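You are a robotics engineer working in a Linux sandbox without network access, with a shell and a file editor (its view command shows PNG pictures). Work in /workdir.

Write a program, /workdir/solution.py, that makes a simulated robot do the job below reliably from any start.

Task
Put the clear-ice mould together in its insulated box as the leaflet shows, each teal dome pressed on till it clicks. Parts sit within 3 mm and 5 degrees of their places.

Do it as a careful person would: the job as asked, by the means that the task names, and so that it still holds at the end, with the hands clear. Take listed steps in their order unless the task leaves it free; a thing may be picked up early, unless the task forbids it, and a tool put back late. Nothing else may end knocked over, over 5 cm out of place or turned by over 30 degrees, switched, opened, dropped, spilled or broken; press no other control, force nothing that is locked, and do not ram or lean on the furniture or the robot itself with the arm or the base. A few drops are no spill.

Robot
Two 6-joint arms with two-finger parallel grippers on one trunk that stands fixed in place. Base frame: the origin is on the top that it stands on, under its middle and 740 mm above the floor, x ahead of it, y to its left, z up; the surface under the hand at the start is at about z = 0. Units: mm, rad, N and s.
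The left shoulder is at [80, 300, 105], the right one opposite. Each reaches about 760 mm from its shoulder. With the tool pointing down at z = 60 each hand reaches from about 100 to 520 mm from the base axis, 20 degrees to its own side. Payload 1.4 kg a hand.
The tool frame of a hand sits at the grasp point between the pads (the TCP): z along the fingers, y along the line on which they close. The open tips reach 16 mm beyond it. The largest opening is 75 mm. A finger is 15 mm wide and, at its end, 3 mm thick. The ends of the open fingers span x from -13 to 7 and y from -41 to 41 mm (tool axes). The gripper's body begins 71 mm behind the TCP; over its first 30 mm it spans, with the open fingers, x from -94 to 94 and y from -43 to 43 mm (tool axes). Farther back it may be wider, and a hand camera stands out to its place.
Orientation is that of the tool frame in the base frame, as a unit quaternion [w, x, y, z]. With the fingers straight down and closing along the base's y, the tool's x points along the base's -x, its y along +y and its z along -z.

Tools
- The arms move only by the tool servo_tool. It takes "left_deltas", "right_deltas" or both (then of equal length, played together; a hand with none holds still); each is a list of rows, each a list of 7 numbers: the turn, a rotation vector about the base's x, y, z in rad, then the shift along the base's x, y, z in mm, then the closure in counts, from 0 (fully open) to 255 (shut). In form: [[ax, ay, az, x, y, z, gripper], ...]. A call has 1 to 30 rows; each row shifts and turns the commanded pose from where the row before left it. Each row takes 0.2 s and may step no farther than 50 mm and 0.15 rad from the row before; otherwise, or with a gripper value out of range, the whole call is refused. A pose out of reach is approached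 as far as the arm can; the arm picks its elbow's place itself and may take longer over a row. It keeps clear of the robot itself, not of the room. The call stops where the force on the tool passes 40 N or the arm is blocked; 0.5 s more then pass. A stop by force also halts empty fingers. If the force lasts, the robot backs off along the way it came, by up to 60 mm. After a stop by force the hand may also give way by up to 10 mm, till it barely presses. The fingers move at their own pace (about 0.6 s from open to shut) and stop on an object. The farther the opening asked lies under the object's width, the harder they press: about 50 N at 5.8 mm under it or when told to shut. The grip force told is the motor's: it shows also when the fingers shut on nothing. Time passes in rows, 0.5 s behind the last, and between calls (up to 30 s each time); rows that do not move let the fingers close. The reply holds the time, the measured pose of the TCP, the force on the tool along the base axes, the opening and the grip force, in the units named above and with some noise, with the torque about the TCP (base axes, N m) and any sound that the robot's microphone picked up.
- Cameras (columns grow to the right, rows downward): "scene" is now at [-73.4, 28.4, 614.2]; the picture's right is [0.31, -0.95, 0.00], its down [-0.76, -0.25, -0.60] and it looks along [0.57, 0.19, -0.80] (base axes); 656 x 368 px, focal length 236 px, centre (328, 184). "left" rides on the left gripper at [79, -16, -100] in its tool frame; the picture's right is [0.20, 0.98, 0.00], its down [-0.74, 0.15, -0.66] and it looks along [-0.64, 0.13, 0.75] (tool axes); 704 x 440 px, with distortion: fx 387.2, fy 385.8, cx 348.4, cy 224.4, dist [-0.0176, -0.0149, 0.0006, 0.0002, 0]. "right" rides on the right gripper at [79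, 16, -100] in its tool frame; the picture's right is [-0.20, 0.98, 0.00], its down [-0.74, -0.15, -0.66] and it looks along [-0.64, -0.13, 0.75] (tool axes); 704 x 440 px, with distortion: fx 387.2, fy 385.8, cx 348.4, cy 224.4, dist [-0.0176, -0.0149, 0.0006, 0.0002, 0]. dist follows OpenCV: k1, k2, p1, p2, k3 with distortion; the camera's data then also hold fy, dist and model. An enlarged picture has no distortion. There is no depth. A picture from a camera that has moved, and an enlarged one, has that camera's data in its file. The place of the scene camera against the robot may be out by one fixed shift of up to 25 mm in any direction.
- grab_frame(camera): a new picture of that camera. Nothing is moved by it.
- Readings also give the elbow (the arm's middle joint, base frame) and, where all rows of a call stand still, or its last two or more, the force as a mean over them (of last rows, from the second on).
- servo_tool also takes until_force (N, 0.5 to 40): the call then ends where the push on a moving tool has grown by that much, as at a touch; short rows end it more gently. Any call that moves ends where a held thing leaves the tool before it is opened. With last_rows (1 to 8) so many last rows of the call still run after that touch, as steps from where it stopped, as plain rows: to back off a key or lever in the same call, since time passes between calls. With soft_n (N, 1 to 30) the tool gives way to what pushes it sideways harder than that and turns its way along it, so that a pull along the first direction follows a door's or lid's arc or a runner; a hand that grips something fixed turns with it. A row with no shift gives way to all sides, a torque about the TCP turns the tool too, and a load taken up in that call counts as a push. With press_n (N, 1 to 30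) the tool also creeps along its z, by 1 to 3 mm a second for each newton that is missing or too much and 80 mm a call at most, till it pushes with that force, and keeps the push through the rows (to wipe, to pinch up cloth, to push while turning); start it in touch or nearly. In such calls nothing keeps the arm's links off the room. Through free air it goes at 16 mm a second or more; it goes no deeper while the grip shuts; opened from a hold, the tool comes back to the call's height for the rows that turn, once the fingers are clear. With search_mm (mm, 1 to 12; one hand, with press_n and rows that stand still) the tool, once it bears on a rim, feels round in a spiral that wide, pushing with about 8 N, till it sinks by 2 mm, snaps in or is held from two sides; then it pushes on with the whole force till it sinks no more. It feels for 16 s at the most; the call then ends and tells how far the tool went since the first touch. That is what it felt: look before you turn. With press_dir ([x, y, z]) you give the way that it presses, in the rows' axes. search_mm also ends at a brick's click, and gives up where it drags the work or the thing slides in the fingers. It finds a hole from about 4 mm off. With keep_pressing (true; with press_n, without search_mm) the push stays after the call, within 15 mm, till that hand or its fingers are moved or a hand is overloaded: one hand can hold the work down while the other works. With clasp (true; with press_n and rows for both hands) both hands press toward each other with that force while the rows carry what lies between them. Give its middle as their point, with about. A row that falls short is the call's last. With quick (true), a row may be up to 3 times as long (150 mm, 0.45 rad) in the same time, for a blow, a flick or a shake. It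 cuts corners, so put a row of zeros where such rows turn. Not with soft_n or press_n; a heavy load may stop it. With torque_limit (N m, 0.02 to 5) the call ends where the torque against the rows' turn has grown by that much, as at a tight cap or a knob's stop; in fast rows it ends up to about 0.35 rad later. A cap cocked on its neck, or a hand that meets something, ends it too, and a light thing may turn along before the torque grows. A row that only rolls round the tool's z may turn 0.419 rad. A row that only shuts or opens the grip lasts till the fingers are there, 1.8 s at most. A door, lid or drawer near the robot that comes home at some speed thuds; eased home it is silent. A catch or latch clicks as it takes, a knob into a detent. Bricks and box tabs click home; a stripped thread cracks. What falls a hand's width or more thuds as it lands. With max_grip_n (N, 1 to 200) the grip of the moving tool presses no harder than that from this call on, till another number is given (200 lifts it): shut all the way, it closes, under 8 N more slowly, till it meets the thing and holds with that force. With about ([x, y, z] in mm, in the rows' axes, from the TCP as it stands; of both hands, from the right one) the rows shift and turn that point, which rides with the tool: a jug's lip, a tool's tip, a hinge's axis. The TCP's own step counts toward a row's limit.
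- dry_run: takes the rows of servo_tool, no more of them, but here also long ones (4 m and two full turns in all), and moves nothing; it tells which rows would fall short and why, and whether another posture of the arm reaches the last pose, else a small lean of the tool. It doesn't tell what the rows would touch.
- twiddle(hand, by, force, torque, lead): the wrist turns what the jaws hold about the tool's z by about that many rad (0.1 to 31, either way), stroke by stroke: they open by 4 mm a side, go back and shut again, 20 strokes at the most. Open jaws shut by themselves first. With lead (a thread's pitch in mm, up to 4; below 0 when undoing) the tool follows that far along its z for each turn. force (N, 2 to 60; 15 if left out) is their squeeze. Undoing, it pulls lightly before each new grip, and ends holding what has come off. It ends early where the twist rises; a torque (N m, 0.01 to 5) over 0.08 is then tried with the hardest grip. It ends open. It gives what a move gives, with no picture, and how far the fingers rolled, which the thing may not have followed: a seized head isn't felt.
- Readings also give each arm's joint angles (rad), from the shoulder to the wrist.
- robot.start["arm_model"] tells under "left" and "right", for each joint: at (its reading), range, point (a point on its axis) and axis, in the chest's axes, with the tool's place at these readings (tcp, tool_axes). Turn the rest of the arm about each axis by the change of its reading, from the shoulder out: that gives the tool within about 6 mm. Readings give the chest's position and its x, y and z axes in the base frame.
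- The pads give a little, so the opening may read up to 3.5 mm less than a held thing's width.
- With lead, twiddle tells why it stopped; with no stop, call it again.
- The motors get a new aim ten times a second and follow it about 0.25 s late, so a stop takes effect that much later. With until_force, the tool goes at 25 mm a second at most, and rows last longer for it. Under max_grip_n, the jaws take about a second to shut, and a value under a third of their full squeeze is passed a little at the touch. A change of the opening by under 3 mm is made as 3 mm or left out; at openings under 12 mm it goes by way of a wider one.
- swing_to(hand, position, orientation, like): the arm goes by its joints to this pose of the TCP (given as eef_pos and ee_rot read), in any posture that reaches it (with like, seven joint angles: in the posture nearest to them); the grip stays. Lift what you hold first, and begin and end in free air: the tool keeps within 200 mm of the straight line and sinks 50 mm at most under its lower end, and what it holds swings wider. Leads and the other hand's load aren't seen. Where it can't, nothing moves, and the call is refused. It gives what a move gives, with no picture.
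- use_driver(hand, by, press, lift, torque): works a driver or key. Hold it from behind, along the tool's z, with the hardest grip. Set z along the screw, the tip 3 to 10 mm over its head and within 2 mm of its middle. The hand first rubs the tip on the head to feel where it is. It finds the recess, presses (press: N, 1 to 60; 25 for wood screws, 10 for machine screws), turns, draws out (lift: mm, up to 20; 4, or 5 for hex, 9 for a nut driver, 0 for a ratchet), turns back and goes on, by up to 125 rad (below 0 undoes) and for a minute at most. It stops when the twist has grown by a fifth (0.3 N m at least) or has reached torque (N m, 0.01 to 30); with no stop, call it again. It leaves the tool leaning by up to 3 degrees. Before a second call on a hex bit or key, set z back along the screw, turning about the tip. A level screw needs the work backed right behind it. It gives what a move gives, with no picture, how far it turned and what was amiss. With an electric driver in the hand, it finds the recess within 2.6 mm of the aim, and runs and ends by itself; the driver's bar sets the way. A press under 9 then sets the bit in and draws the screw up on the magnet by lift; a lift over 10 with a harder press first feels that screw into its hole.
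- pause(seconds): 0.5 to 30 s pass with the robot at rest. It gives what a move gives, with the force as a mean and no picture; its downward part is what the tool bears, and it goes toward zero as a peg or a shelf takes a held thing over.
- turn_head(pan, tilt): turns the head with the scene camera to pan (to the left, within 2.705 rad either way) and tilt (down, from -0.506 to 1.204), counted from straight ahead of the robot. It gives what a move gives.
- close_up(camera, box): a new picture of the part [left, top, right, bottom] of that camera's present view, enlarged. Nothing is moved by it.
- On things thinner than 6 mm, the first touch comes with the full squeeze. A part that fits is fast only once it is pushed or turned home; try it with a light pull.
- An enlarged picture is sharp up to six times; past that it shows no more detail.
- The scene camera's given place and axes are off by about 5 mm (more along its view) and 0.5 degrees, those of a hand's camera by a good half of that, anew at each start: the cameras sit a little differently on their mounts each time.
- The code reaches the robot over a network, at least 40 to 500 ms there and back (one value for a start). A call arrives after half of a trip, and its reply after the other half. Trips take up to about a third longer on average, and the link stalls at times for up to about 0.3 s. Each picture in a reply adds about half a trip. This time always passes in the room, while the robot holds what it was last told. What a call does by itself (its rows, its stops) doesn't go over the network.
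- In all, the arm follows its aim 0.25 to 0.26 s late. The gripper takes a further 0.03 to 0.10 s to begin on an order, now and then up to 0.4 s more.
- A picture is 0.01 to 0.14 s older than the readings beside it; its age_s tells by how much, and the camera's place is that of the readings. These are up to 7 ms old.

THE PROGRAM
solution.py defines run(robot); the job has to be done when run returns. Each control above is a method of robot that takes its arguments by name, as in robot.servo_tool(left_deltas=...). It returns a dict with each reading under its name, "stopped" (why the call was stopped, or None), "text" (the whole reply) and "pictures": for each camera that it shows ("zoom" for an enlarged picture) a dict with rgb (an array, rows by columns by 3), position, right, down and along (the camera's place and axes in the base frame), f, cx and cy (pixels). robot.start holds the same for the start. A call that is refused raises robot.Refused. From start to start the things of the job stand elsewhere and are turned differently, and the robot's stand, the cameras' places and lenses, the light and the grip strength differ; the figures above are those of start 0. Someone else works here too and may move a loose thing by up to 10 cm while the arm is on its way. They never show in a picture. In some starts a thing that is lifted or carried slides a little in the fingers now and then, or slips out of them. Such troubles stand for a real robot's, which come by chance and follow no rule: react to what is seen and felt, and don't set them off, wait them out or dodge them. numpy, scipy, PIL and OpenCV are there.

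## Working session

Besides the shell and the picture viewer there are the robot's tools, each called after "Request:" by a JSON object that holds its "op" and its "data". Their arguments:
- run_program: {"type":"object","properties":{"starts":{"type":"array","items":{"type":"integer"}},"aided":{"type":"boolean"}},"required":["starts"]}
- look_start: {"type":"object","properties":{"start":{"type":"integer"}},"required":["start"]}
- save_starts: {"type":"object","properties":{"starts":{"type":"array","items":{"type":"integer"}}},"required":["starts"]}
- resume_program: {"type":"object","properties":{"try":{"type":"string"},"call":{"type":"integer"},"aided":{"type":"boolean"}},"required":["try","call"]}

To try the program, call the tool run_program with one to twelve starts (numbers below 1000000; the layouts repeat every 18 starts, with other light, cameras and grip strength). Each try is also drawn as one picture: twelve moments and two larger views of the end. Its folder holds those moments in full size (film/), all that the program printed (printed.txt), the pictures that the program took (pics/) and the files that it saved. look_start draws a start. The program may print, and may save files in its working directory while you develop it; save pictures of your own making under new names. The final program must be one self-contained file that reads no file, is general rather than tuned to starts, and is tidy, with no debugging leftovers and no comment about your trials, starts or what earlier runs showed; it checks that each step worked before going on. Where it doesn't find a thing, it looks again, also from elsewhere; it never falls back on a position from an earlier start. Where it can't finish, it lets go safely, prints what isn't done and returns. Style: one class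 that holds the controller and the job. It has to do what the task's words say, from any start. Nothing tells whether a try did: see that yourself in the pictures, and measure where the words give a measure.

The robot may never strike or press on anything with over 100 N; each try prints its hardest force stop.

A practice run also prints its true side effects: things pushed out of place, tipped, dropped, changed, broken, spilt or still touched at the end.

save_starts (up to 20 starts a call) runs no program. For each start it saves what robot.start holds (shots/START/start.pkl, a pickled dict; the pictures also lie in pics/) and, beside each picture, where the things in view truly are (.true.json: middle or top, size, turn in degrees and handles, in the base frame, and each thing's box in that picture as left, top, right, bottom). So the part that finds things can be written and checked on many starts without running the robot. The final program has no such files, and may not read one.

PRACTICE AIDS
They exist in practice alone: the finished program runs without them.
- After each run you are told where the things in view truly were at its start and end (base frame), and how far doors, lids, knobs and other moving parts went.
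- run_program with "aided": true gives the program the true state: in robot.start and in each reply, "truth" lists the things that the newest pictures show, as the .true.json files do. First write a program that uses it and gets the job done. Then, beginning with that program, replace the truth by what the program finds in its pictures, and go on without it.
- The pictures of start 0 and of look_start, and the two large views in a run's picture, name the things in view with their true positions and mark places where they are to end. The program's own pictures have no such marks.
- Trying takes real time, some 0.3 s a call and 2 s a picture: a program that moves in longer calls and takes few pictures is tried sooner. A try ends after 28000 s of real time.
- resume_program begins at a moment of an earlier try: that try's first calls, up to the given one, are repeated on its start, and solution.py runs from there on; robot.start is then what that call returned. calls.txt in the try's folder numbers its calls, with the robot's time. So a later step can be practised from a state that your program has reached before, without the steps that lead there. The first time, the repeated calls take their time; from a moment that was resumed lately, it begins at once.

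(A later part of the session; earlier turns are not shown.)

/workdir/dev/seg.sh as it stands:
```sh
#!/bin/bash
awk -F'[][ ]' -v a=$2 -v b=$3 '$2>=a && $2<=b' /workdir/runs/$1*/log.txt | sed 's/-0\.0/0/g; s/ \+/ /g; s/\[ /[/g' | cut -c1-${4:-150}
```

Request:
{"op": "run_program", "data": {"starts": [90,94,96,97,99,100,101,102,103,104,105,106]}}

```text
start 90: the program ran to its end; ended at 876 s after 527 calls; force stops 0; side effects: none; picture: runs/025_start90/film.png
truly, at the start (base frame, mm): long baffle middle [446.0, 334.0, 34.0], turned 172.0 degrees; short baffle middle [371.0, 272.0, 34.0], turned 172.0 degrees; long baffle middle [441.0, 298.0, 34.0], turned 172.0 degrees; short baffle middle [502.0, 254.0, 34.0], turned 172.0 degrees; mould deck middle [304.0, 56.0, 13.0], turned -89.0 degrees; lower ball mould middle [337.0, -136.0, 16.0], turned 0.0 degrees; overflow vent middle [145.0, -160.0, 13.0], turned 54.0 degrees; lower ball mould middle [173.0, 48.0, 16.0], turned -159.0 degrees; overflow vent middle [185.0, -234.0, 13.0], turned 180.0 degrees; lower ball mould middle [445.0, -143.0, 16.0], turned 111.0 degrees; overflow vent middle [472.0, -284.0, 13.0], turned -4.0 degrees; upper ball mould middle [538.0, -138.0, 18.0], turned 170.0 degrees; upper ball mould middle [400.0, -240.0, 18.0], turned 100.0 degrees; upper ball mould middle [611.0, -265.0, 18.0], turned -143.0 degrees; baffle holder middle [441.0, 298.0, 10.0], turned -98.0 degrees; button plate middle [440.0, -365.0, 17.0], turned 0.0 degrees
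truly, at the end (base frame, mm): long baffle middle [429.0, 50.0, 44.0], turned 90.0 degrees; short baffle middle [459.0, 89.0, 44.0], turned 180.0 degrees; mould deck middle [461.0, 50.0, 85.0], turned -90.0 degrees; lower ball mould middle [461.0, 51.0, 75.0], turned 8.0 degrees; overflow vent middle [461.0, 128.0, 125.0], turned 144.0 degrees; lower ball mould middle [461.0, 128.0, 75.0], turned -69.0 degrees; overflow vent middle [461.0, 51.0, 125.0], turned -77.0 degrees; lower ball mould middle [461.0, -27.0, 75.0], turned 124.0 degrees; overflow vent middle [461.0, -27.0, 125.0], turned 73.0 degrees; upper ball mould middle [461.0, 51.0, 105.0], turned -173.0 degrees; upper ball mould middle [461.0, 128.0, 105.0], turned 81.0 degrees; upper ball mould middle [461.0, -27.0, 105.0], turned -89.0 degrees; valve spring middle [266.0, -493.0, 16.0], turned 90.0 degrees; valve spring middle [266.0, -537.0, 16.0], turned 90.0 degrees; valve holder middle [290.0, -515.0, 6.0], turned -90.0 degrees; valve spool middle [314.0, -449.0, 22.0], turned 90.0 degrees
calls 527 robot s 874.5 real s 1874 MB 292

start 94: the program ran to its end; ended at 805 s after 473 calls; force stops 0; side effects: none; picture: runs/025_start94/film.png
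truly, at the start (base frame, mm): long baffle middle [460.0, 419.0, 34.0], turned 171.0 degrees; short baffle middle [384.0, 358.0, 34.0], turned 171.0 degrees; long baffle middle [454.0, 384.0, 34.0], turned 171.0 degrees; short baffle middle [514.0, 338.0, 34.0], turned 171.0 degrees; mould deck middle [305.0, 177.0, 13.0], turned -92.0 degrees; lower ball mould middle [351.0, -171.0, 16.0], turned 68.0 degrees; overflow vent middle [222.0, 296.0, 13.0], turned 165.0 degrees; lower ball mould middle [446.0, -163.0, 16.0], turned 68.0 degrees; overflow vent middle [123.0, -54.0, 13.0], turned -134.0 degrees; lower ball mould middle [530.0, -67.0, 16.0], turned -35.0 degrees; overflow vent middle [160.0, -157.0, 13.0], turned 139.0 degrees; upper ball mould middle [111.0, 34.0, 18.0], turned -111.0 degrees; upper ball mould middle [672.0, -154.0, 18.0], turned -85.0 degrees; upper ball mould middle [342.0, -65.0, 18.0], turned -48.0 degrees; button plate middle [440.0, -265.0, 17.0], turned 0.0 degrees; plate rest middle [440.0, -265.0, 7.0], turned 0.0 degrees
truly, at the end (base frame, mm): long baffle middle [429.0, 149.0, 44.0], turned 90.0 degrees; long baffle middle [491.0, 149.0, 44.0], turned 90.0 degrees; mould deck middle [459.0, 151.0, 85.0], turned -90.0 degrees; lower ball mould middle [460.0, 151.0, 75.0], turned 110.0 degrees; overflow vent middle [459.0, 229.0, 125.0], turned 87.0 degrees; lower ball mould middle [459.0, 229.0, 75.0], turned 110.0 degrees; overflow vent middle [459.0, 72.0, 125.0], turned -32.0 degrees; lower ball mould middle [459.0, 73.0, 75.0], turned -16.0 degrees; overflow vent middle [460.0, 152.0, 125.0], turned -143.0 degrees; upper ball mould middle [460.0, 151.0, 105.0], turned 3.0 degrees; upper ball mould middle [459.0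, 73.0, 105.0], turned -127.0 degrees; upper ball mould middle [459.0, 229.0, 105.0], turned -6.0 degrees; valve spring middle [266.0, -481.0, 16.0], turned 90.0 degrees; valve spring middle [266.0, -525.0, 16.0], turned 90.0 degrees; valve spool middle [314.0, -481.0, 22.0], turned 90.0 degrees; valve holder middle [290.0, -415.0, 6.0], turned -90.0 degrees
calls 473 robot s 803.3 real s 1750 MB 288

start 96: the program ran to its end; ended at 873 s after 510 calls; force stops 0; side effects: none; picture: runs/025_start96/film.png
truly, at the start (base frame, mm): long baffle middle [409.0, 311.0, 34.0], turned -174.0 degrees; short baffle middle [351.0, 232.0, 34.0], turned -174.0 degrees; long baffle middle [413.0, 275.0, 34.0], turned -174.0 degrees; short baffle middle [482.0, 247.0, 34.0], turned -174.0 degrees; mould deck middle [170.0, 101.0, 13.0], turned 171.0 degrees; lower ball mould middle [163.0, -301.0, 16.0], turned -172.0 degrees; overflow vent middle [329.0, -394.0, 13.0], turned 34.0 degrees; lower ball mould middle [494.0, -228.0, 16.0], turned 94.0 degrees; overflow vent middle [109.0, -78.0, 13.0], turned 55.0 degrees; lower ball mould middle [604.0, -292.0, 16.0], turned 123.0 degrees; overflow vent middle [318.0, -125.0, 13.0], turned -27.0 degrees; upper ball mould middle [304.0, -45.0, 18.0], turned -45.0 degrees; upper ball mould middle [329.0, -218.0, 18.0], turned -20.0 degrees; upper ball mould middle [388.0, -311.0, 18.0], turned -163.0 degrees; baffle holder middle [413.0, 275.0, 10.0], turned -84.0 degrees; button plate middle [440.0, -415.0, 17.0], turned 0.0 degrees
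truly, at the end (base frame, mm): long baffle middle [429.0, 0.0, 44.0], turned 90.0 degrees; mould deck middle [459.0, 1.0, 85.0], turned 90.0 degrees; lower ball mould middle [459.0, -77.0, 75.0], turned 13.0 degrees; overflow vent middle [458.0, -77.0, 125.0], turned 164.0 degrees; lower ball mould middle [459.0, 2.0, 75.0], turned 120.0 degrees; overflow vent middle [459.0, 80.0, 125.0], turned 169.0 degrees; lower ball mould middle [459.0, 80.0, 75.0], turned 153.0 degrees; overflow vent middle [459.0, 2.0, 125.0], turned -9.0 degrees; upper ball mould middle [459.0, 80.0, 105.0], turned -26.0 degrees; upper ball mould middle [459.0, -77.0, 105.0], turned 58.0 degrees; upper ball mould middle [459.0, 2.0, 105.0], turned -25.0 degrees; bowl seal middle [260.0, 485.0, 4.0], turned 90.0 degrees; valve spring middle [266.0, -499.0, 16.0], turned 90.0 degrees; valve spring middle [266.0, -543.0, 16.0], turned 90.0 degrees; valve spring middle [266.0, -587.0, 16.0], turned 90.0 degrees; valve spool middle [314.0, -499.0, 22.0], turned 90.0 degrees
calls 510 robot s 870.4 real s 1854 MB 259

start 97: the program ran to its end; ended at 929 s after 516 calls; force stops 0; side effects: none; picture: runs/025_start97/film.png
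truly, at the start (base frame, mm): long baffle middle [260.0, 432.0, 34.0], turned -179.0 degrees; short baffle middle [196.0, 359.0, 34.0], turned -179.0 degrees; long baffle middle [261.0, 396.0, 34.0], turned -179.0 degrees; short baffle middle [328.0, 362.0, 34.0], turned -179.0 degrees; mould deck middle [201.0, 122.0, 13.0], turned 107.0 degrees; lower ball mould middle [277.0, -52.0, 16.0], turned 85.0 degrees; overflow vent middle [129.0, -183.0, 13.0], turned -44.0 degrees; lower ball mould middle [356.0, -51.0, 16.0], turned 93.0 degrees; overflow vent middle [237.0, -231.0, 13.0], turned 21.0 degrees; lower ball mould middle [455.0, -54.0, 16.0], turned 93.0 degrees; overflow vent middle [96.0, -45.0, 13.0], turned -179.0 degrees; upper ball mould middle [278.0, -142.0, 18.0], turned 84.0 degrees; upper ball mould middle [400.0, -133.0, 18.0], turned 90.0 degrees; upper ball mould middle [528.0, -186.0, 18.0], turned 59.0 degrees; button plate middle [390.0, -265.0, 17.0], turned 0.0 degrees; plate rest middle [390.0, -265.0, 7.0], turned 0.0 degrees
truly, at the end (base frame, mm): short baffle middle [410.0, 188.0, 44.0], turned 180.0 degrees; long baffle middle [379.0, 149.0, 44.0], turned 90.0 degrees; short baffle middle [410.0, 111.0, 44.0], turned 180.0 degrees; mould deck middle [411.0, 150.0, 85.0], turned -90.0 degrees; lower ball mould middle [411.0, 150.0, 75.0], turned 92.0 degrees; overflow vent middle [410.0, 229.0, 125.0], turned -141.0 degrees; lower ball mould middle [410.0, 229.0, 75.0], turned 135.0 degrees; overflow vent middle [411.0, 150.0, 125.0], turned 112.0 degrees; lower ball mould middle [410.0, 72.0, 75.0], turned 124.0 degrees; overflow vent middle [410.0, 72.0, 125.0], turned -88.0 degrees; upper ball mould middle [410.0,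 229.0, 105.0], turned 115.0 degrees; upper ball mould middle [411.0, 150.0, 105.0], turned 132.0 degrees; upper ball mould middle [410.0, 72.0, 105.0], turned 53.0 degrees; valve spring middle [216.0, -481.0, 16.0], turned 90.0 degrees; valve spring middle [216.0, -437.0, 16.0], turned 90.0 degrees; valve spring middle [216.0, -525.0, 16.0], turned 90.0 degrees
calls 516 robot s 926.9 real s 1960 MB 297

start 99: the program ran to its end; ended at 1038 s after 549 calls; force stops 0; side effects: none; picture: runs/025_start99/film.png
truly, at the start (base frame, mm): long baffle middle [362.0, 442.0, 34.0], turned -160.0 degrees; short baffle middle [325.0, 351.0, 34.0], turned -160.0 degrees; long baffle middle [374.0, 408.0, 34.0], turned -160.0 degrees; short baffle middle [449.0, 397.0, 34.0], turned -160.0 degrees; mould deck middle [250.0, 150.0, 13.0], turned -90.0 degrees; lower ball mould middle [288.0, -33.0, 16.0], turned 84.0 degrees; overflow vent middle [40.0, -86.0, 13.0], turned 108.0 degrees; lower ball mould middle [417.0, -46.0, 16.0], turned -173.0 degrees; overflow vent middle [142.0, -224.0, 13.0], turned 57.0 degrees; lower ball mould middle [355.0, -140.0, 16.0], turned 159.0 degrees; overflow vent middle [238.0, -148.0, 13.0], turned 5.0 degrees; upper ball mould middle [145.0, 195.0, 18.0], turned 93.0 degrees; upper ball mould middle [250.0, -238.0, 18.0], turned -4.0 degrees; upper ball mould middle [549.0, -153.0, 18.0], turned 114.0 degrees; button plate middle [390.0, -265.0, 17.0], turned 0.0 degrees; plate rest middle [390.0, -265.0, 7.0], turned 0.0 degrees
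truly, at the end (base frame, mm): long baffle middle [379.0, 151.0, 44.0], turned 90.0 degrees; short baffle middle [410.0, 190.0, 44.0], turned 180.0 degrees; mould deck middle [410.0, 149.0, 85.0], turned -90.0 degrees; lower ball mould middle [410.0, 150.0, 75.0], turned 146.0 degrees; overflow vent middle [410.0, 149.0, 125.0], turned -34.0 degrees; lower ball mould middle [410.0, 71.0, 75.0], turned 155.0 degrees; overflow vent middle [411.0, 71.0, 125.0], turned -117.0 degrees; lower ball mould middle [410.0, 226.0, 75.0], turned -161.0 degrees; overflow vent middle [410.0, 227.0, 125.0], turned 83.0 degrees; upper ball mould middle [410.0, 226.0, 105.0], turned 164.0 degrees; upper ball mould middle [410.0, 150.0, 105.0], turned 109.0 degrees; upper ball mould middle [410.0, 71.0, 105.0], turned 169.0 degrees; valve spring middle [216.0, -481.0, 16.0], turned 90.0 degrees; valve spring middle [216.0, -525.0, 16.0], turned 90.0 degrees; valve spool middle [264.0, -481.0, 22.0], turned 90.0 degrees; valve spool middle [264.0, -525.0, 22.0], turned 90.0 degrees
calls 549 robot s 1035.8 real s 2110 MB 301

start 100: the program ran to its end; ended at 894 s after 463 calls; force stops 0; side effects: none; picture: runs/025_start100/film.png
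truly, at the start (base frame, mm): long baffle middle [388.0, 387.0, 34.0], turned -167.0 degrees; short baffle middle [340.0, 302.0, 34.0], turned -167.0 degrees; long baffle middle [396.0, 352.0, 34.0], turned -167.0 degrees; short baffle middle [469.0, 331.0, 34.0], turned -167.0 degrees; mould deck middle [196.0, 88.0, 13.0], turned -126.0 degrees; lower ball mould middle [345.0, -129.0, 16.0], turned 108.0 degrees; overflow vent middle [178.0, -157.0, 13.0], turned -57.0 degrees; lower ball mould middle [447.0, -148.0, 16.0], turned 4.0 degrees; overflow vent middle [195.0, -91.0, 13.0], turned 180.0 degrees; lower ball mould middle [532.0, -139.0, 16.0], turned 95.0 degrees; overflow vent middle [543.0, -218.0, 13.0], turned -101.0 degrees; upper ball mould middle [315.0, -218.0, 18.0], turned 165.0 degrees; upper ball mould middle [114.0, -129.0, 18.0], turned -5.0 degrees; upper ball mould middle [636.0, -206.0, 18.0], turned -76.0 degrees; button plate middle [440.0, -315.0, 17.0], turned 0.0 degrees; baffle holder middle [396.0, 352.0, 10.0], turned -77.0 degrees
truly, at the end (base frame, mm): long baffle middle [429.0, 99.0, 44.0], turned 90.0 degrees; mould deck middle [460.0, 100.0, 85.0], turned -90.0 degrees; lower ball mould middle [460.0, 179.0, 75.0], turned 163.0 degrees; overflow vent middle [460.0, 102.0, 125.0], turned -14.0 degrees; lower ball mould middle [459.0, 22.0, 75.0], turned 69.0 degrees; overflow vent middle [459.0, 179.0, 125.0], turned 162.0 degrees; lower ball mould middle [460.0, 101.0, 75.0], turned 114.0 degrees; overflow vent middle [459.0, 21.0, 125.0], turned -48.0 degrees; upper ball mould middle [460.0, 179.0, 105.0], turned -166.0 degrees; upper ball mould middle [460.0, 101.0, 105.0], turned 74.0 degrees; upper ball mould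 middle [459.0, 22.0, 105.0], turned -22.0 degrees; valve spring middle [266.0, -487.0, 16.0], turned 90.0 degrees; valve spring middle [266.0, -443.0, 16.0], turned 90.0 degrees; valve spring middle [266.0, -531.0, 16.0], turned 90.0 degrees; valve holder middle [290.0, -465.0, 6.0], turned -90.0 degrees; valve spring middle [266.0, -575.0, 16.0], turned 90.0 degrees
calls 463 robot s 890.5 real s 1826 MB 275

start 101: the program ran to its end; ended at 802 s after 496 calls; force stops 0; side effects: none; picture: runs/025_start101/film.png
truly, at the start (base frame, mm): long baffle middle [384.0, 338.0, 34.0], turned -171.0 degrees; short baffle middle [330.0, 256.0, 34.0], turned -171.0 degrees; long baffle middle [389.0, 302.0, 34.0], turned -171.0 degrees; short baffle middle [460.0, 277.0, 34.0], turned -171.0 degrees; mould deck middle [304.0, 95.0, 13.0], turned -84.0 degrees; lower ball mould middle [169.0, 15.0, 16.0], turned -139.0 degrees; overflow vent middle [148.0, -194.0, 13.0], turned 34.0 degrees; lower ball mould middle [330.0, -96.0, 16.0], turned -74.0 degrees; overflow vent middle [169.0, -141.0, 13.0], turned 1.0 degrees; lower ball mould middle [463.0, -154.0, 16.0], turned -176.0 degrees; overflow vent middle [177.0, -257.0, 13.0], turned -90.0 degrees; upper ball mould middle [327.0, -255.0, 18.0], turned -8.0 degrees; upper ball mould middle [470.0, -273.0, 18.0], turned 60.0 degrees; upper ball mould middle [635.0, -298.0, 18.0], turned -73.0 degrees; baffle holder middle [389.0, 302.0, 10.0], turned -81.0 degrees; button plate middle [440.0, -365.0, 17.0], turned 0.0 degrees
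truly, at the end (base frame, mm): long baffle middle [429.0, 50.0, 44.0], turned 90.0 degrees; mould deck middle [460.0, 51.0, 85.0], turned -90.0 degrees; lower ball mould middle [460.0, 130.0, 75.0], turned -48.0 degrees; overflow vent middle [460.0, 129.0, 125.0], turned 160.0 degrees; lower ball mould middle [460.0, 51.0, 75.0], turned -80.0 degrees; overflow vent middle [460.0, 51.0, 125.0], turned 55.0 degrees; lower ball mould middle [460.0, -27.0, 75.0], turned 179.0 degrees; overflow vent middle [461.0, -27.0, 125.0], turned -119.0 degrees; upper ball mould middle [460.0, 130.0, 105.0], turned 45.0 degrees; upper ball mould middle [460.0, -27.0, 105.0], turned 66.0 degrees; upper ball mould middle [460.0, 51.0, 105.0], turned -30.0 degrees; valve spring middle [266.0, -493.0, 16.0], turned 90.0 degrees; valve spring middle [266.0, -537.0, 16.0], turned 90.0 degrees; valve spring middle [266.0, -581.0, 16.0], turned 90.0 degrees; valve holder middle [290.0, -515.0, 6.0], turned -90.0 degrees; valve spool middle [314.0, -493.0, 22.0], turned 90.0 degrees
calls 496 robot s 799.8 real s 1747 MB 287

start 102: the program ran to its end; ended at 760 s after 509 calls; force stops 0; side effects: none; picture: runs/025_start102/film.png
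truly, at the start (base frame, mm): long baffle middle [366.0, 675.0, 34.0], turned -170.0 degrees; short baffle middle [314.0, 593.0, 34.0], turned -170.0 degrees; long baffle middle [372.0, 640.0, 34.0], turned -170.0 degrees; short baffle middle [444.0, 616.0, 34.0], turned -170.0 degrees; mould deck middle [303.0, 387.0, 13.0], turned 94.0 degrees; lower ball mould middle [354.0, 152.0, 16.0], turned -60.0 degrees; overflow vent middle [165.0, 40.0, 13.0], turned -164.0 degrees; lower ball mould middle [144.0, 458.0, 16.0], turned 133.0 degrees; overflow vent middle [349.0, 224.0, 13.0], turned 57.0 degrees; lower ball mould middle [505.0, 178.0, 16.0], turned 84.0 degrees; overflow vent middle [411.0, 60.0, 13.0], turned 30.0 degrees; upper ball mould middle [304.0, 18.0, 18.0], turned -67.0 degrees; upper ball mould middle [137.0, 212.0, 18.0], turned -153.0 degrees; upper ball mould middle [472.0, 96.0, 18.0], turned -174.0 degrees; soda gun middle [440.0, -255.0, 55.0], turned -90.0 degrees; valve spool middle [314.0, -275.0, 22.0], turned 90.0 degrees
truly, at the end (base frame, mm): long baffle middle [429.0, 400.0, 44.0], turned -90.0 degrees; short baffle middle [460.0, 439.0, 44.0], turned -180.0 degrees; long baffle middle [491.0, 400.0, 44.0], turned -90.0 degrees; short baffle middle [460.0, 361.0, 44.0], turned -180.0 degrees; mould deck middle [461.0, 401.0, 85.0], turned 90.0 degrees; lower ball mould middle [460.0, 480.0, 75.0], turned 44.0 degrees; overflow vent middle [461.0, 324.0, 125.0], turned -122.0 degrees; lower ball mould middle [461.0, 324.0, 75.0], turned -76.0 degrees; overflow vent middle [461.0, 402.0, 125.0], turned -8.0 degrees; lower ball mould middle [461.0, 402.0, 75.0], turned 90.0 degrees; overflow vent middle [460.0, 480.0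, 125.0], turned 132.0 degrees; upper ball mould middle [460.0, 480.0, 105.0], turned 12.0 degrees; upper ball mould middle [461.0, 402.0, 105.0], turned 118.0 degrees; upper ball mould middle [461.0, 324.0, 105.0], turned -83.0 degrees; valve spring middle [266.0, -275.0, 16.0], turned 90.0 degrees; valve spool middle [314.0, -275.0, 22.0], turned 90.0 degrees
calls 509 robot s 758.1 real s 1696 MB 244

start 103: the program ran to its end; ended at 808 s after 464 calls; force stops 0; side effects: none; picture: runs/025_start103/film.png
truly, at the start (base frame, mm): long baffle middle [385.0, 406.0, 34.0], turned -167.0 degrees; short baffle middle [337.0, 321.0, 34.0], turned -167.0 degrees; long baffle middle [393.0, 371.0, 34.0], turned -167.0 degrees; short baffle middle [465.0, 350.0, 34.0], turned -167.0 degrees; mould deck middle [310.0, 90.0, 13.0], turned -95.0 degrees; lower ball mould middle [165.0, -23.0, 16.0], turned 122.0 degrees; overflow vent middle [211.0, 216.0, 13.0], turned -71.0 degrees; lower ball mould middle [375.0, -191.0, 16.0], turned -47.0 degrees; overflow vent middle [373.0, -82.0, 13.0], turned 88.0 degrees; lower ball mould middle [309.0, -290.0, 16.0], turned -91.0 degrees; overflow vent middle [583.0, -167.0, 13.0], turned -122.0 degrees; upper ball mould middle [506.0, -103.0, 18.0], turned -51.0 degrees; upper ball mould middle [166.0, -183.0, 18.0], turned -35.0 degrees; upper ball mould middle [478.0, -209.0, 18.0], turned 75.0 degrees; button plate middle [440.0, -315.0, 17.0], turned 0.0 degrees; plate rest middle [440.0, -315.0, 7.0], turned 0.0 degrees
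truly, at the end (base frame, mm): long baffle middle [429.0, 99.0, 44.0], turned 90.0 degrees; mould deck middle [459.0, 101.0, 85.0], turned -90.0 degrees; lower ball mould middle [459.0, 180.0, 75.0], turned 178.0 degrees; overflow vent middle [458.0, 180.0, 125.0], turned 6.0 degrees; lower ball mould middle [460.0, 22.0, 75.0], turned 42.0 degrees; overflow vent middle [459.0, 22.0, 125.0], turned 46.0 degrees; lower ball mould middle [459.0, 100.0, 75.0], turned 23.0 degrees; overflow vent middle [459.0, 100.0, 125.0], turned -105.0 degrees; upper ball mould middle [459.0, 100.0, 105.0], turned -21.0 degrees; upper ball mould middle [459.0, 180.0, 105.0], turned 66.0 degrees; upper ball mould middle [460.0, 22.0, 105.0], turned 115.0 degrees; valve spring middle [266.0, -487.0, 16.0], turned 90.0 degrees; valve spring middle [266.0, -531.0, 16.0], turned 90.0 degrees; valve spring middle [266.0, -575.0, 16.0], turned 90.0 degrees; valve holder middle [290.0, -465.0, 6.0], turned -90.0 degrees; valve spool middle [314.0, -487.0, 22.0], turned 90.0 degrees
calls 464 robot s 806.4 real s 1742 MB 286

start 104: the program ran to its end; ended at 903 s after 540 calls; force stops 0; side effects: none; picture: runs/025_start104/film.png
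truly, at the start (base frame, mm): long baffle middle [388.0, 356.0, 34.0], turned -169.0 degrees; short baffle middle [337.0, 273.0, 34.0], turned -169.0 degrees; long baffle middle [395.0, 321.0, 34.0], turned -169.0 degrees; short baffle middle [467.0, 298.0, 34.0], turned -169.0 degrees; mould deck middle [218.0, 105.0, 13.0], turned 35.0 degrees; lower ball mould middle [313.0, -127.0, 16.0], turned 68.0 degrees; overflow vent middle [235.0, -34.0, 13.0], turned -122.0 degrees; lower ball mould middle [423.0, -168.0, 16.0], turned -176.0 degrees; overflow vent middle [177.0, -46.0, 13.0], turned -25.0 degrees; lower ball mould middle [502.0, -171.0, 16.0], turned 86.0 degrees; overflow vent middle [478.0, -249.0, 13.0], turned -90.0 degrees; upper ball mould middle [320.0, -232.0, 18.0], turned 79.0 degrees; upper ball mould middle [297.0, -326.0, 18.0], turned -61.0 degrees; upper ball mould middle [580.0, -273.0, 18.0], turned 5.0 degrees; baffle holder middle [395.0, 321.0, 10.0], turned -79.0 degrees; button plate middle [440.0, -365.0, 17.0], turned 0.0 degrees
truly, at the end (base frame, mm): long baffle middle [429.0, 50.0, 44.0], turned 90.0 degrees; mould deck middle [459.0, 51.0, 85.0], turned -90.0 degrees; lower ball mould middle [459.0, 129.0, 75.0], turned 76.0 degrees; overflow vent middle [459.0, 50.0, 125.0], turned -75.0 degrees; lower ball mould middle [459.0, -28.0, 75.0], turned 155.0 degrees; overflow vent middle [459.0, 130.0, 125.0], turned 29.0 degrees; lower ball mould middle [459.0, 51.0, 75.0], turned 105.0 degrees; overflow vent middle [459.0, -28.0, 125.0], turned -36.0 degrees; upper ball mould middle [459.0, 129.0, 105.0], turned 73.0 degrees; upper ball mould middle [459.0, -28.0, 105.0], turned 80.0 degrees; upper ball mould middle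 [459.0, 51.0, 105.0], turned 7.0 degrees; valve spring middle [266.0, -493.0, 16.0], turned 90.0 degrees; valve spring middle [266.0, -537.0, 16.0], turned 90.0 degrees; bowl seal middle [260.0, 535.0, 4.0], turned 90.0 degrees; valve spring middle [266.0, -581.0, 16.0], turned 90.0 degrees; valve holder middle [290.0, -515.0, 6.0], turned -90.0 degrees
calls 540 robot s 901.0 real s 1921 MB 273

start 105: the program ran to its end; ended at 1023 s after 492 calls; force stops 0; side effects: none; picture: runs/025_start105/film.png
truly, at the start (base frame, mm): long baffle middle [349.0, 368.0, 34.0], turned -169.0 degrees; short baffle middle [298.0, 284.0, 34.0], turned -169.0 degrees; long baffle middle [356.0, 332.0, 34.0], turned -169.0 degrees; short baffle middle [427.0, 310.0, 34.0], turned -169.0 degrees; mould deck middle [310.0, 76.0, 13.0], turned -90.0 degrees; lower ball mould middle [123.0, -142.0, 16.0], turned 71.0 degrees; overflow vent middle [357.0, -193.0, 13.0], turned 69.0 degrees; lower ball mould middle [430.0, -189.0, 16.0], turned 94.0 degrees; overflow vent middle [316.0, -88.0, 13.0], turned 164.0 degrees; lower ball mould middle [510.0, -126.0, 16.0], turned 85.0 degrees; overflow vent middle [179.0, -11.0, 13.0], turned -158.0 degrees; upper ball mould middle [272.0, -278.0, 18.0], turned -54.0 degrees; upper ball mould middle [655.0, -156.0, 18.0], turned 149.0 degrees; upper ball mould middle [553.0, -221.0, 18.0], turned 76.0 degrees; button plate middle [440.0, -315.0, 17.0], turned 0.0 degrees; baffle holder middle [356.0, 332.0, 10.0], turned -79.0 degrees
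truly, at the end (base frame, mm): short baffle middle [460.0, 139.0, 44.0], turned 180.0 degrees; long baffle middle [429.0, 100.0, 44.0], turned 90.0 degrees; mould deck middle [460.0, 101.0, 85.0], turned -90.0 degrees; lower ball mould middle [460.0, 179.0, 75.0], turned -172.0 degrees; overflow vent middle [460.0, 180.0, 125.0], turned 135.0 degrees; lower ball mould middle [459.0, 22.0, 75.0], turned 174.0 degrees; overflow vent middle [460.0, 101.0, 125.0], turned -131.0 degrees; lower ball mould middle [460.0, 101.0, 75.0], turned 116.0 degrees; overflow vent middle [459.0, 23.0, 125.0], turned -92.0 degrees; upper ball mould middle [460.0, 179.0, 105.0], turned -86.0 degrees; upper ball mould middle [460.0, 101.0, 105.0], turned -152.0 degrees; upper ball mould middle [459.0, 22.0, 105.0], turned 166.0 degrees; valve spring middle [266.0, -487.0, 16.0], turned 90.0 degrees; valve spring middle [266.0, -531.0, 16.0], turned 90.0 degrees; valve spring middle [266.0, -575.0, 16.0], turned 90.0 degrees; valve holder middle [290.0, -465.0, 6.0], turned -90.0 degrees
calls 492 robot s 1018.4 real s 2048 MB 280

start 106: the program ran to its end; ended at 981 s after 510 calls; force stops 0; side effects: none; picture: runs/025_start106/film.png
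truly, at the start (base frame, mm): long baffle middle [404.0, 361.0, 34.0], turned 173.0 degrees; short baffle middle [331.0, 297.0, 34.0], turned 173.0 degrees; long baffle middle [400.0, 325.0, 34.0], turned 173.0 degrees; short baffle middle [462.0, 281.0, 34.0], turned 173.0 degrees; mould deck middle [305.0, 116.0, 13.0], turned -81.0 degrees; lower ball mould middle [316.0, -69.0, 16.0], turned 96.0 degrees; overflow vent middle [92.0, -98.0, 13.0], turned -139.0 degrees; lower ball mould middle [472.0, -94.0, 16.0], turned 104.0 degrees; overflow vent middle [299.0, -287.0, 13.0], turned -5.0 degrees; lower ball mould middle [641.0, -178.0, 16.0], turned 175.0 degrees; overflow vent middle [159.0, 50.0, 13.0], turned 30.0 degrees; upper ball mould middle [324.0, -185.0, 18.0], turned 87.0 degrees; upper ball mould middle [229.0, -281.0, 18.0], turned 65.0 degrees; upper ball mould middle [422.0, -203.0, 18.0], turned 86.0 degrees; baffle holder middle [400.0, 325.0, 10.0], turned -97.0 degrees; button plate middle [440.0, -315.0, 17.0], turned 0.0 degrees
truly, at the end (base frame, mm): long baffle middle [429.0, 100.0, 44.0], turned 90.0 degrees; mould deck middle [460.0, 101.0, 85.0], turned -90.0 degrees; lower ball mould middle [459.0, 178.0, 75.0], turned 89.0 degrees; overflow vent middle [459.0, 178.0, 125.0], turned -27.0 degrees; lower ball mould middle [459.0, 22.0, 75.0], turned 137.0 degrees; overflow vent middle [459.0, 22.0, 125.0], turned 60.0 degrees; lower ball mould middle [459.0, 102.0, 75.0], turned 172.0 degrees; overflow vent middle [459.0, 102.0, 125.0], turned 133.0 degrees; upper ball mould middle [459.0, 102.0, 105.0], turned 93.0 degrees; upper ball mould middle [459.0, 178.0, 105.0], turned 179.0 degrees; upper ball mould middle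 [459.0, 22.0, 105.0], turned 164.0 degrees; valve spring middle [266.0, -487.0, 16.0], turned 90.0 degrees; valve spring middle [266.0, -531.0, 16.0], turned 90.0 degrees; tap key middle [170.0, 624.0, 22.0], turned -90.0 degrees; valve spring middle [266.0, -443.0, 16.0], turned 90.0 degrees; valve spring middle [266.0, -575.0, 16.0], turned 90.0 degrees
calls 510 robot s 977.1 real s 2033 MB 283
```

```bash
cd /workdir; dev/sum.sh 025 | grep -E "==|SLIP|nopick|detour|fallen|-F|stopped|reach|noplan|False|unseen" | cut -c1-220; grep -c "!! servo_tool None.*snap" runs/025_*/log.txt; grep -h "Stopped\|Not in place" runs/025_*/printed.txt; grep -h "!!" runs/025_*/log.txt | grep -v snap | cut -c1-200 | head -20
```

```text
== 025_start100
== 025_start101
358 dome l42: nopick
== 025_start102
== 025_start103
302 dome r27: nopick
== 025_start104
456 vent l27: !stopped in row 5 (left hand): the held thing left the tool; t SLIP 466 (235.2 -21.2 70.6|-0.3 -1.0 -0.2) False unseen
== 025_start105
176 deck l12: nopick
== 025_start106
204 cup r30: nopick
== 025_start90
219 cup r21: nopick
== 025_start94
== 025_start96
211 deck r21: nopick
== 025_start97
136 short l3: detour
453 vent l42: detour fallen
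486 vent l33: fallen (0.1 0.1 -0.1|0.4) end@516 927s
== 025_start99
404 vent l45: !None left hand out of reach, approached as far as the arm can !None left hand out of reach, approached as far as the arm can !None left hand out of reach, approached as far as the arm can !None left hand o
452 vent r33: detour fallen
498 vent l33: fallen nopick
513 vent l42: fallen (0 0.3 -0.1|0.5) end@549 1036s
runs/025_start100/log.txt:3
runs/025_start101/log.txt:3
runs/025_start102/log.txt:3
runs/025_start103/log.txt:3
runs/025_start104/log.txt:3
runs/025_start105/log.txt:3
runs/025_start106/log.txt:3
runs/025_start90/log.txt:3
runs/025_start94/log.txt:3
runs/025_start96/log.txt:3
runs/025_start97/log.txt:3
runs/025_start99/log.txt:3
[466 771]   !! servo_tool stopped in row 5 (left hand): the held thing left the tool; the commanded pose is now the measured one stopped in row 5 (left hand): the held thing left the tool; the command
[411 735]   !! servo_tool None left hand out of reach, approached as far as the arm can: row 4 (row 4: the arm would meet the robot's body; short by 7.0 mm and 0.0 rad)
[412 736]   !! servo_tool None left hand out of reach, approached as far as the arm can: row 1 (row 1: the arm would meet the robot's body; short by 13.0 mm and 0.017 rad)
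[413 737]   !! servo_tool None left hand out of reach, approached as far as the arm can: row 1 (row 1: the arm would meet the robot's body; short by 13.0 mm and 0.017 rad)
[414 738]   !! servo_tool None left hand out of reach, approached as far as the arm can: row 1 (row 1: the arm would meet the robot's body; short by 13.0 mm and 0.017 rad)
[415 738]   !! servo_tool None left hand out of reach, approached as far as the arm can: row 1 (row 1: the arm would meet the robot's body; short by 13.0 mm and 0.017 rad)
```

```bash
cd /workdir; for a in "101 358 372" "103 302 316" "105 176 190" "106 204 218" "90 219 232" "96 211 226" "99 498 514"; do set -- $a; echo "== $1"; dev/seg.sh 025_start$1 $2 $3 170 | grep -E "PLAN|FAIL|FOUND|TAKE|grip|WIDE" | grep -v "FAIL 0.00 0 of" | head -8; done
```

```text
== 101
[358 568] PLAN dome left tilt 42 grip [0. 0. 11.] cost 4.6 (333.2 -258.6 -0.2|-0.1 0 0.0) -> (461.3 127.3 87.7|0.1 0.1 90.4)
[362 577] o106 left dome FAIL 0.00/0.00 0 of 100 
[363 579] TAKE_HOLD False
[368 588] FOUND (308.6 -191.1 -0.3|0 0 0.0)
[368 588] PLAN dome left tilt 27 grip [0. -0. 11.] cost 3.2 (308.6 -191.1 -0.3|0 0 0.0) -> (463.0 127.9 87.4|0.1 0.1 90.4)
== 103
[302 504] PLAN dome right tilt 27 grip [0. 0. 11.] cost 3.5 (485.1 -213.1 -0.2|-0.1 0 0.0) -> (466.5 19.8 88.0|0.0 0.1 89.4)
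[305 511] o099 right dome FAIL 0.00/0.00 0 of 122 
[306 513] TAKE_HOLD False
[308 513] FOUND (535.1 -180.6 0|0 0 0.0)
[309 518] PLAN dome right tilt 27 grip [0. 0. 11.] cost 3.6 (535.1 -180.6 0|0 0 0.0) -> (466.9 19.3 87.7|0 0.1 89.4)
== 105
[176 351] PLAN deck left tilt 12 grip [0. 43.5 17. ] cost 0.8 (309.6 70.8 -0.1|-0.2 0.1 89.9) -> (458.6 95.9 72.5|0.1 0.1 90.3)
[181 363] o066 left deck FAIL 0.10/0.28 29 of 299 u2 1.2 d [0. -0. 0.2] [-1.4 2.9 -0.2] 
[182 366] TAKE_HOLD False
[185 373] FOUND (322.2 127.1 0.0|-0.2 0.1 89.8)
[185 373] PLAN deck left tilt 15 grip [0. 43.5 17. ] cost 0.8 (322.2 127.1 0.0|-0.2 0.1 89.8) -> (458.5 95.9 72.5|0.1 0.1 90.3)
== 106
[204 378] PLAN cup right tilt 30 grip [0. 0. 25.5] cost 2.6 (480.4 -98.2 -0.5|0.0 0.2 0.0) -> (465.6 19.0 59.7|-0.1 0.1 90.2)
[209 390] o074 right cup FAIL 0.00/0.00 0 of 217 
[210 392] TAKE_HOLD False
[215 417] FOUND (397.6 -112.8 -0.6|0.0 0.2 0)
[215 417] PLAN cup left tilt 27 grip [0. 0. 25.5] cost 2.3 (397.6 -112.8 -0.6|0.0 0.2 0) -> (465.9 19.2 59.6|-0.1 0.1 90.3)
== 90
[219 347] PLAN cup right tilt 21 grip [0. 0. 25.5] cost 1.9 (444.8 -149.6 -0.4|0.1 0.2 0.0) -> (458.9 -33.6 59.8|-0.2 0.1 89.6)
[224 358] o078 right cup FAIL 0.00/0.00 0 of 218 
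[225 360] TAKE_HOLD False
[227 360] FOUND (483.3 -189.4 0.2|-0.1 0 0.0)
[228 367] PLAN cup right tilt 21 grip [0. 0. 25.5] cost 1.7 (483.3 -189.4 0.2|-0.1 0 0.0) -> (458.5 -33.6 59.6|-0.2 0.1 89.6)
== 96
[211 327] PLAN deck right tilt 21 grip [0. 43.5 17. ] cost 2.5 (173.9 103.2 -0.2|-0.1 -0.1 171.0) -> (463.1 1.9 72.6|0 0.1 90.0)
[212 327] o067 scene long baffle WIDE 0.72/0.97 298 of 307 u2 3.2 d [3.7 0. -0.1] [-0.2 3.4 -0.2] (490.7 1.6 16.4|3.7 0.2 89.9)
[217 341] o069 right deck FAIL 0.08/0.39 25 of 321 u2 1.6 d [0.3 -0. 0.1] [-0. 2.9 -1.4] 
[218 343] TAKE_HOLD False
[222 353] FOUND (263.8 105.1 0.1|-0.1 0 173.3)
[222 353] PLAN deck left tilt 21 grip [0. 43.5 17. ] cost 0.9 (263.8 105.1 0.1|-0.1 0 173.3) -> (463.0 1.9 72.6|0 0.1 90.0)
[223 353] o071 scene long baffle WIDE 0.72/0.97 298 of 307 u2 3.2 d [3.7 0.1 -0.1] [-0.2 3.4 -0.2] (490.6 1.6 16.4|3.7 0.2 89.9)
== 99
[498 946] PLAN vent left tilt 33 grip [0. 0. 19.] cost 3.8 (244.4 199.7 8.9|-0.5 90.0 91.3) -> (404.5 145.3 112.7|-0.1 0.0 89.6)
[509 963] grip 40 gap 39.5 dz 0.5
[510 965] TAKE_HOLD False
[512 965] FOUND (244.9 198.6 8.9|0.2 90.0 91.3)
[513 976] PLAN vent left tilt 42 grip [0. 0. 19.] cost 6.5 (244.9 198.6 8.9|0.2 90.0 91.3) -> (403.9 145.0 112.6|-0.1 0.0 89.5)
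```

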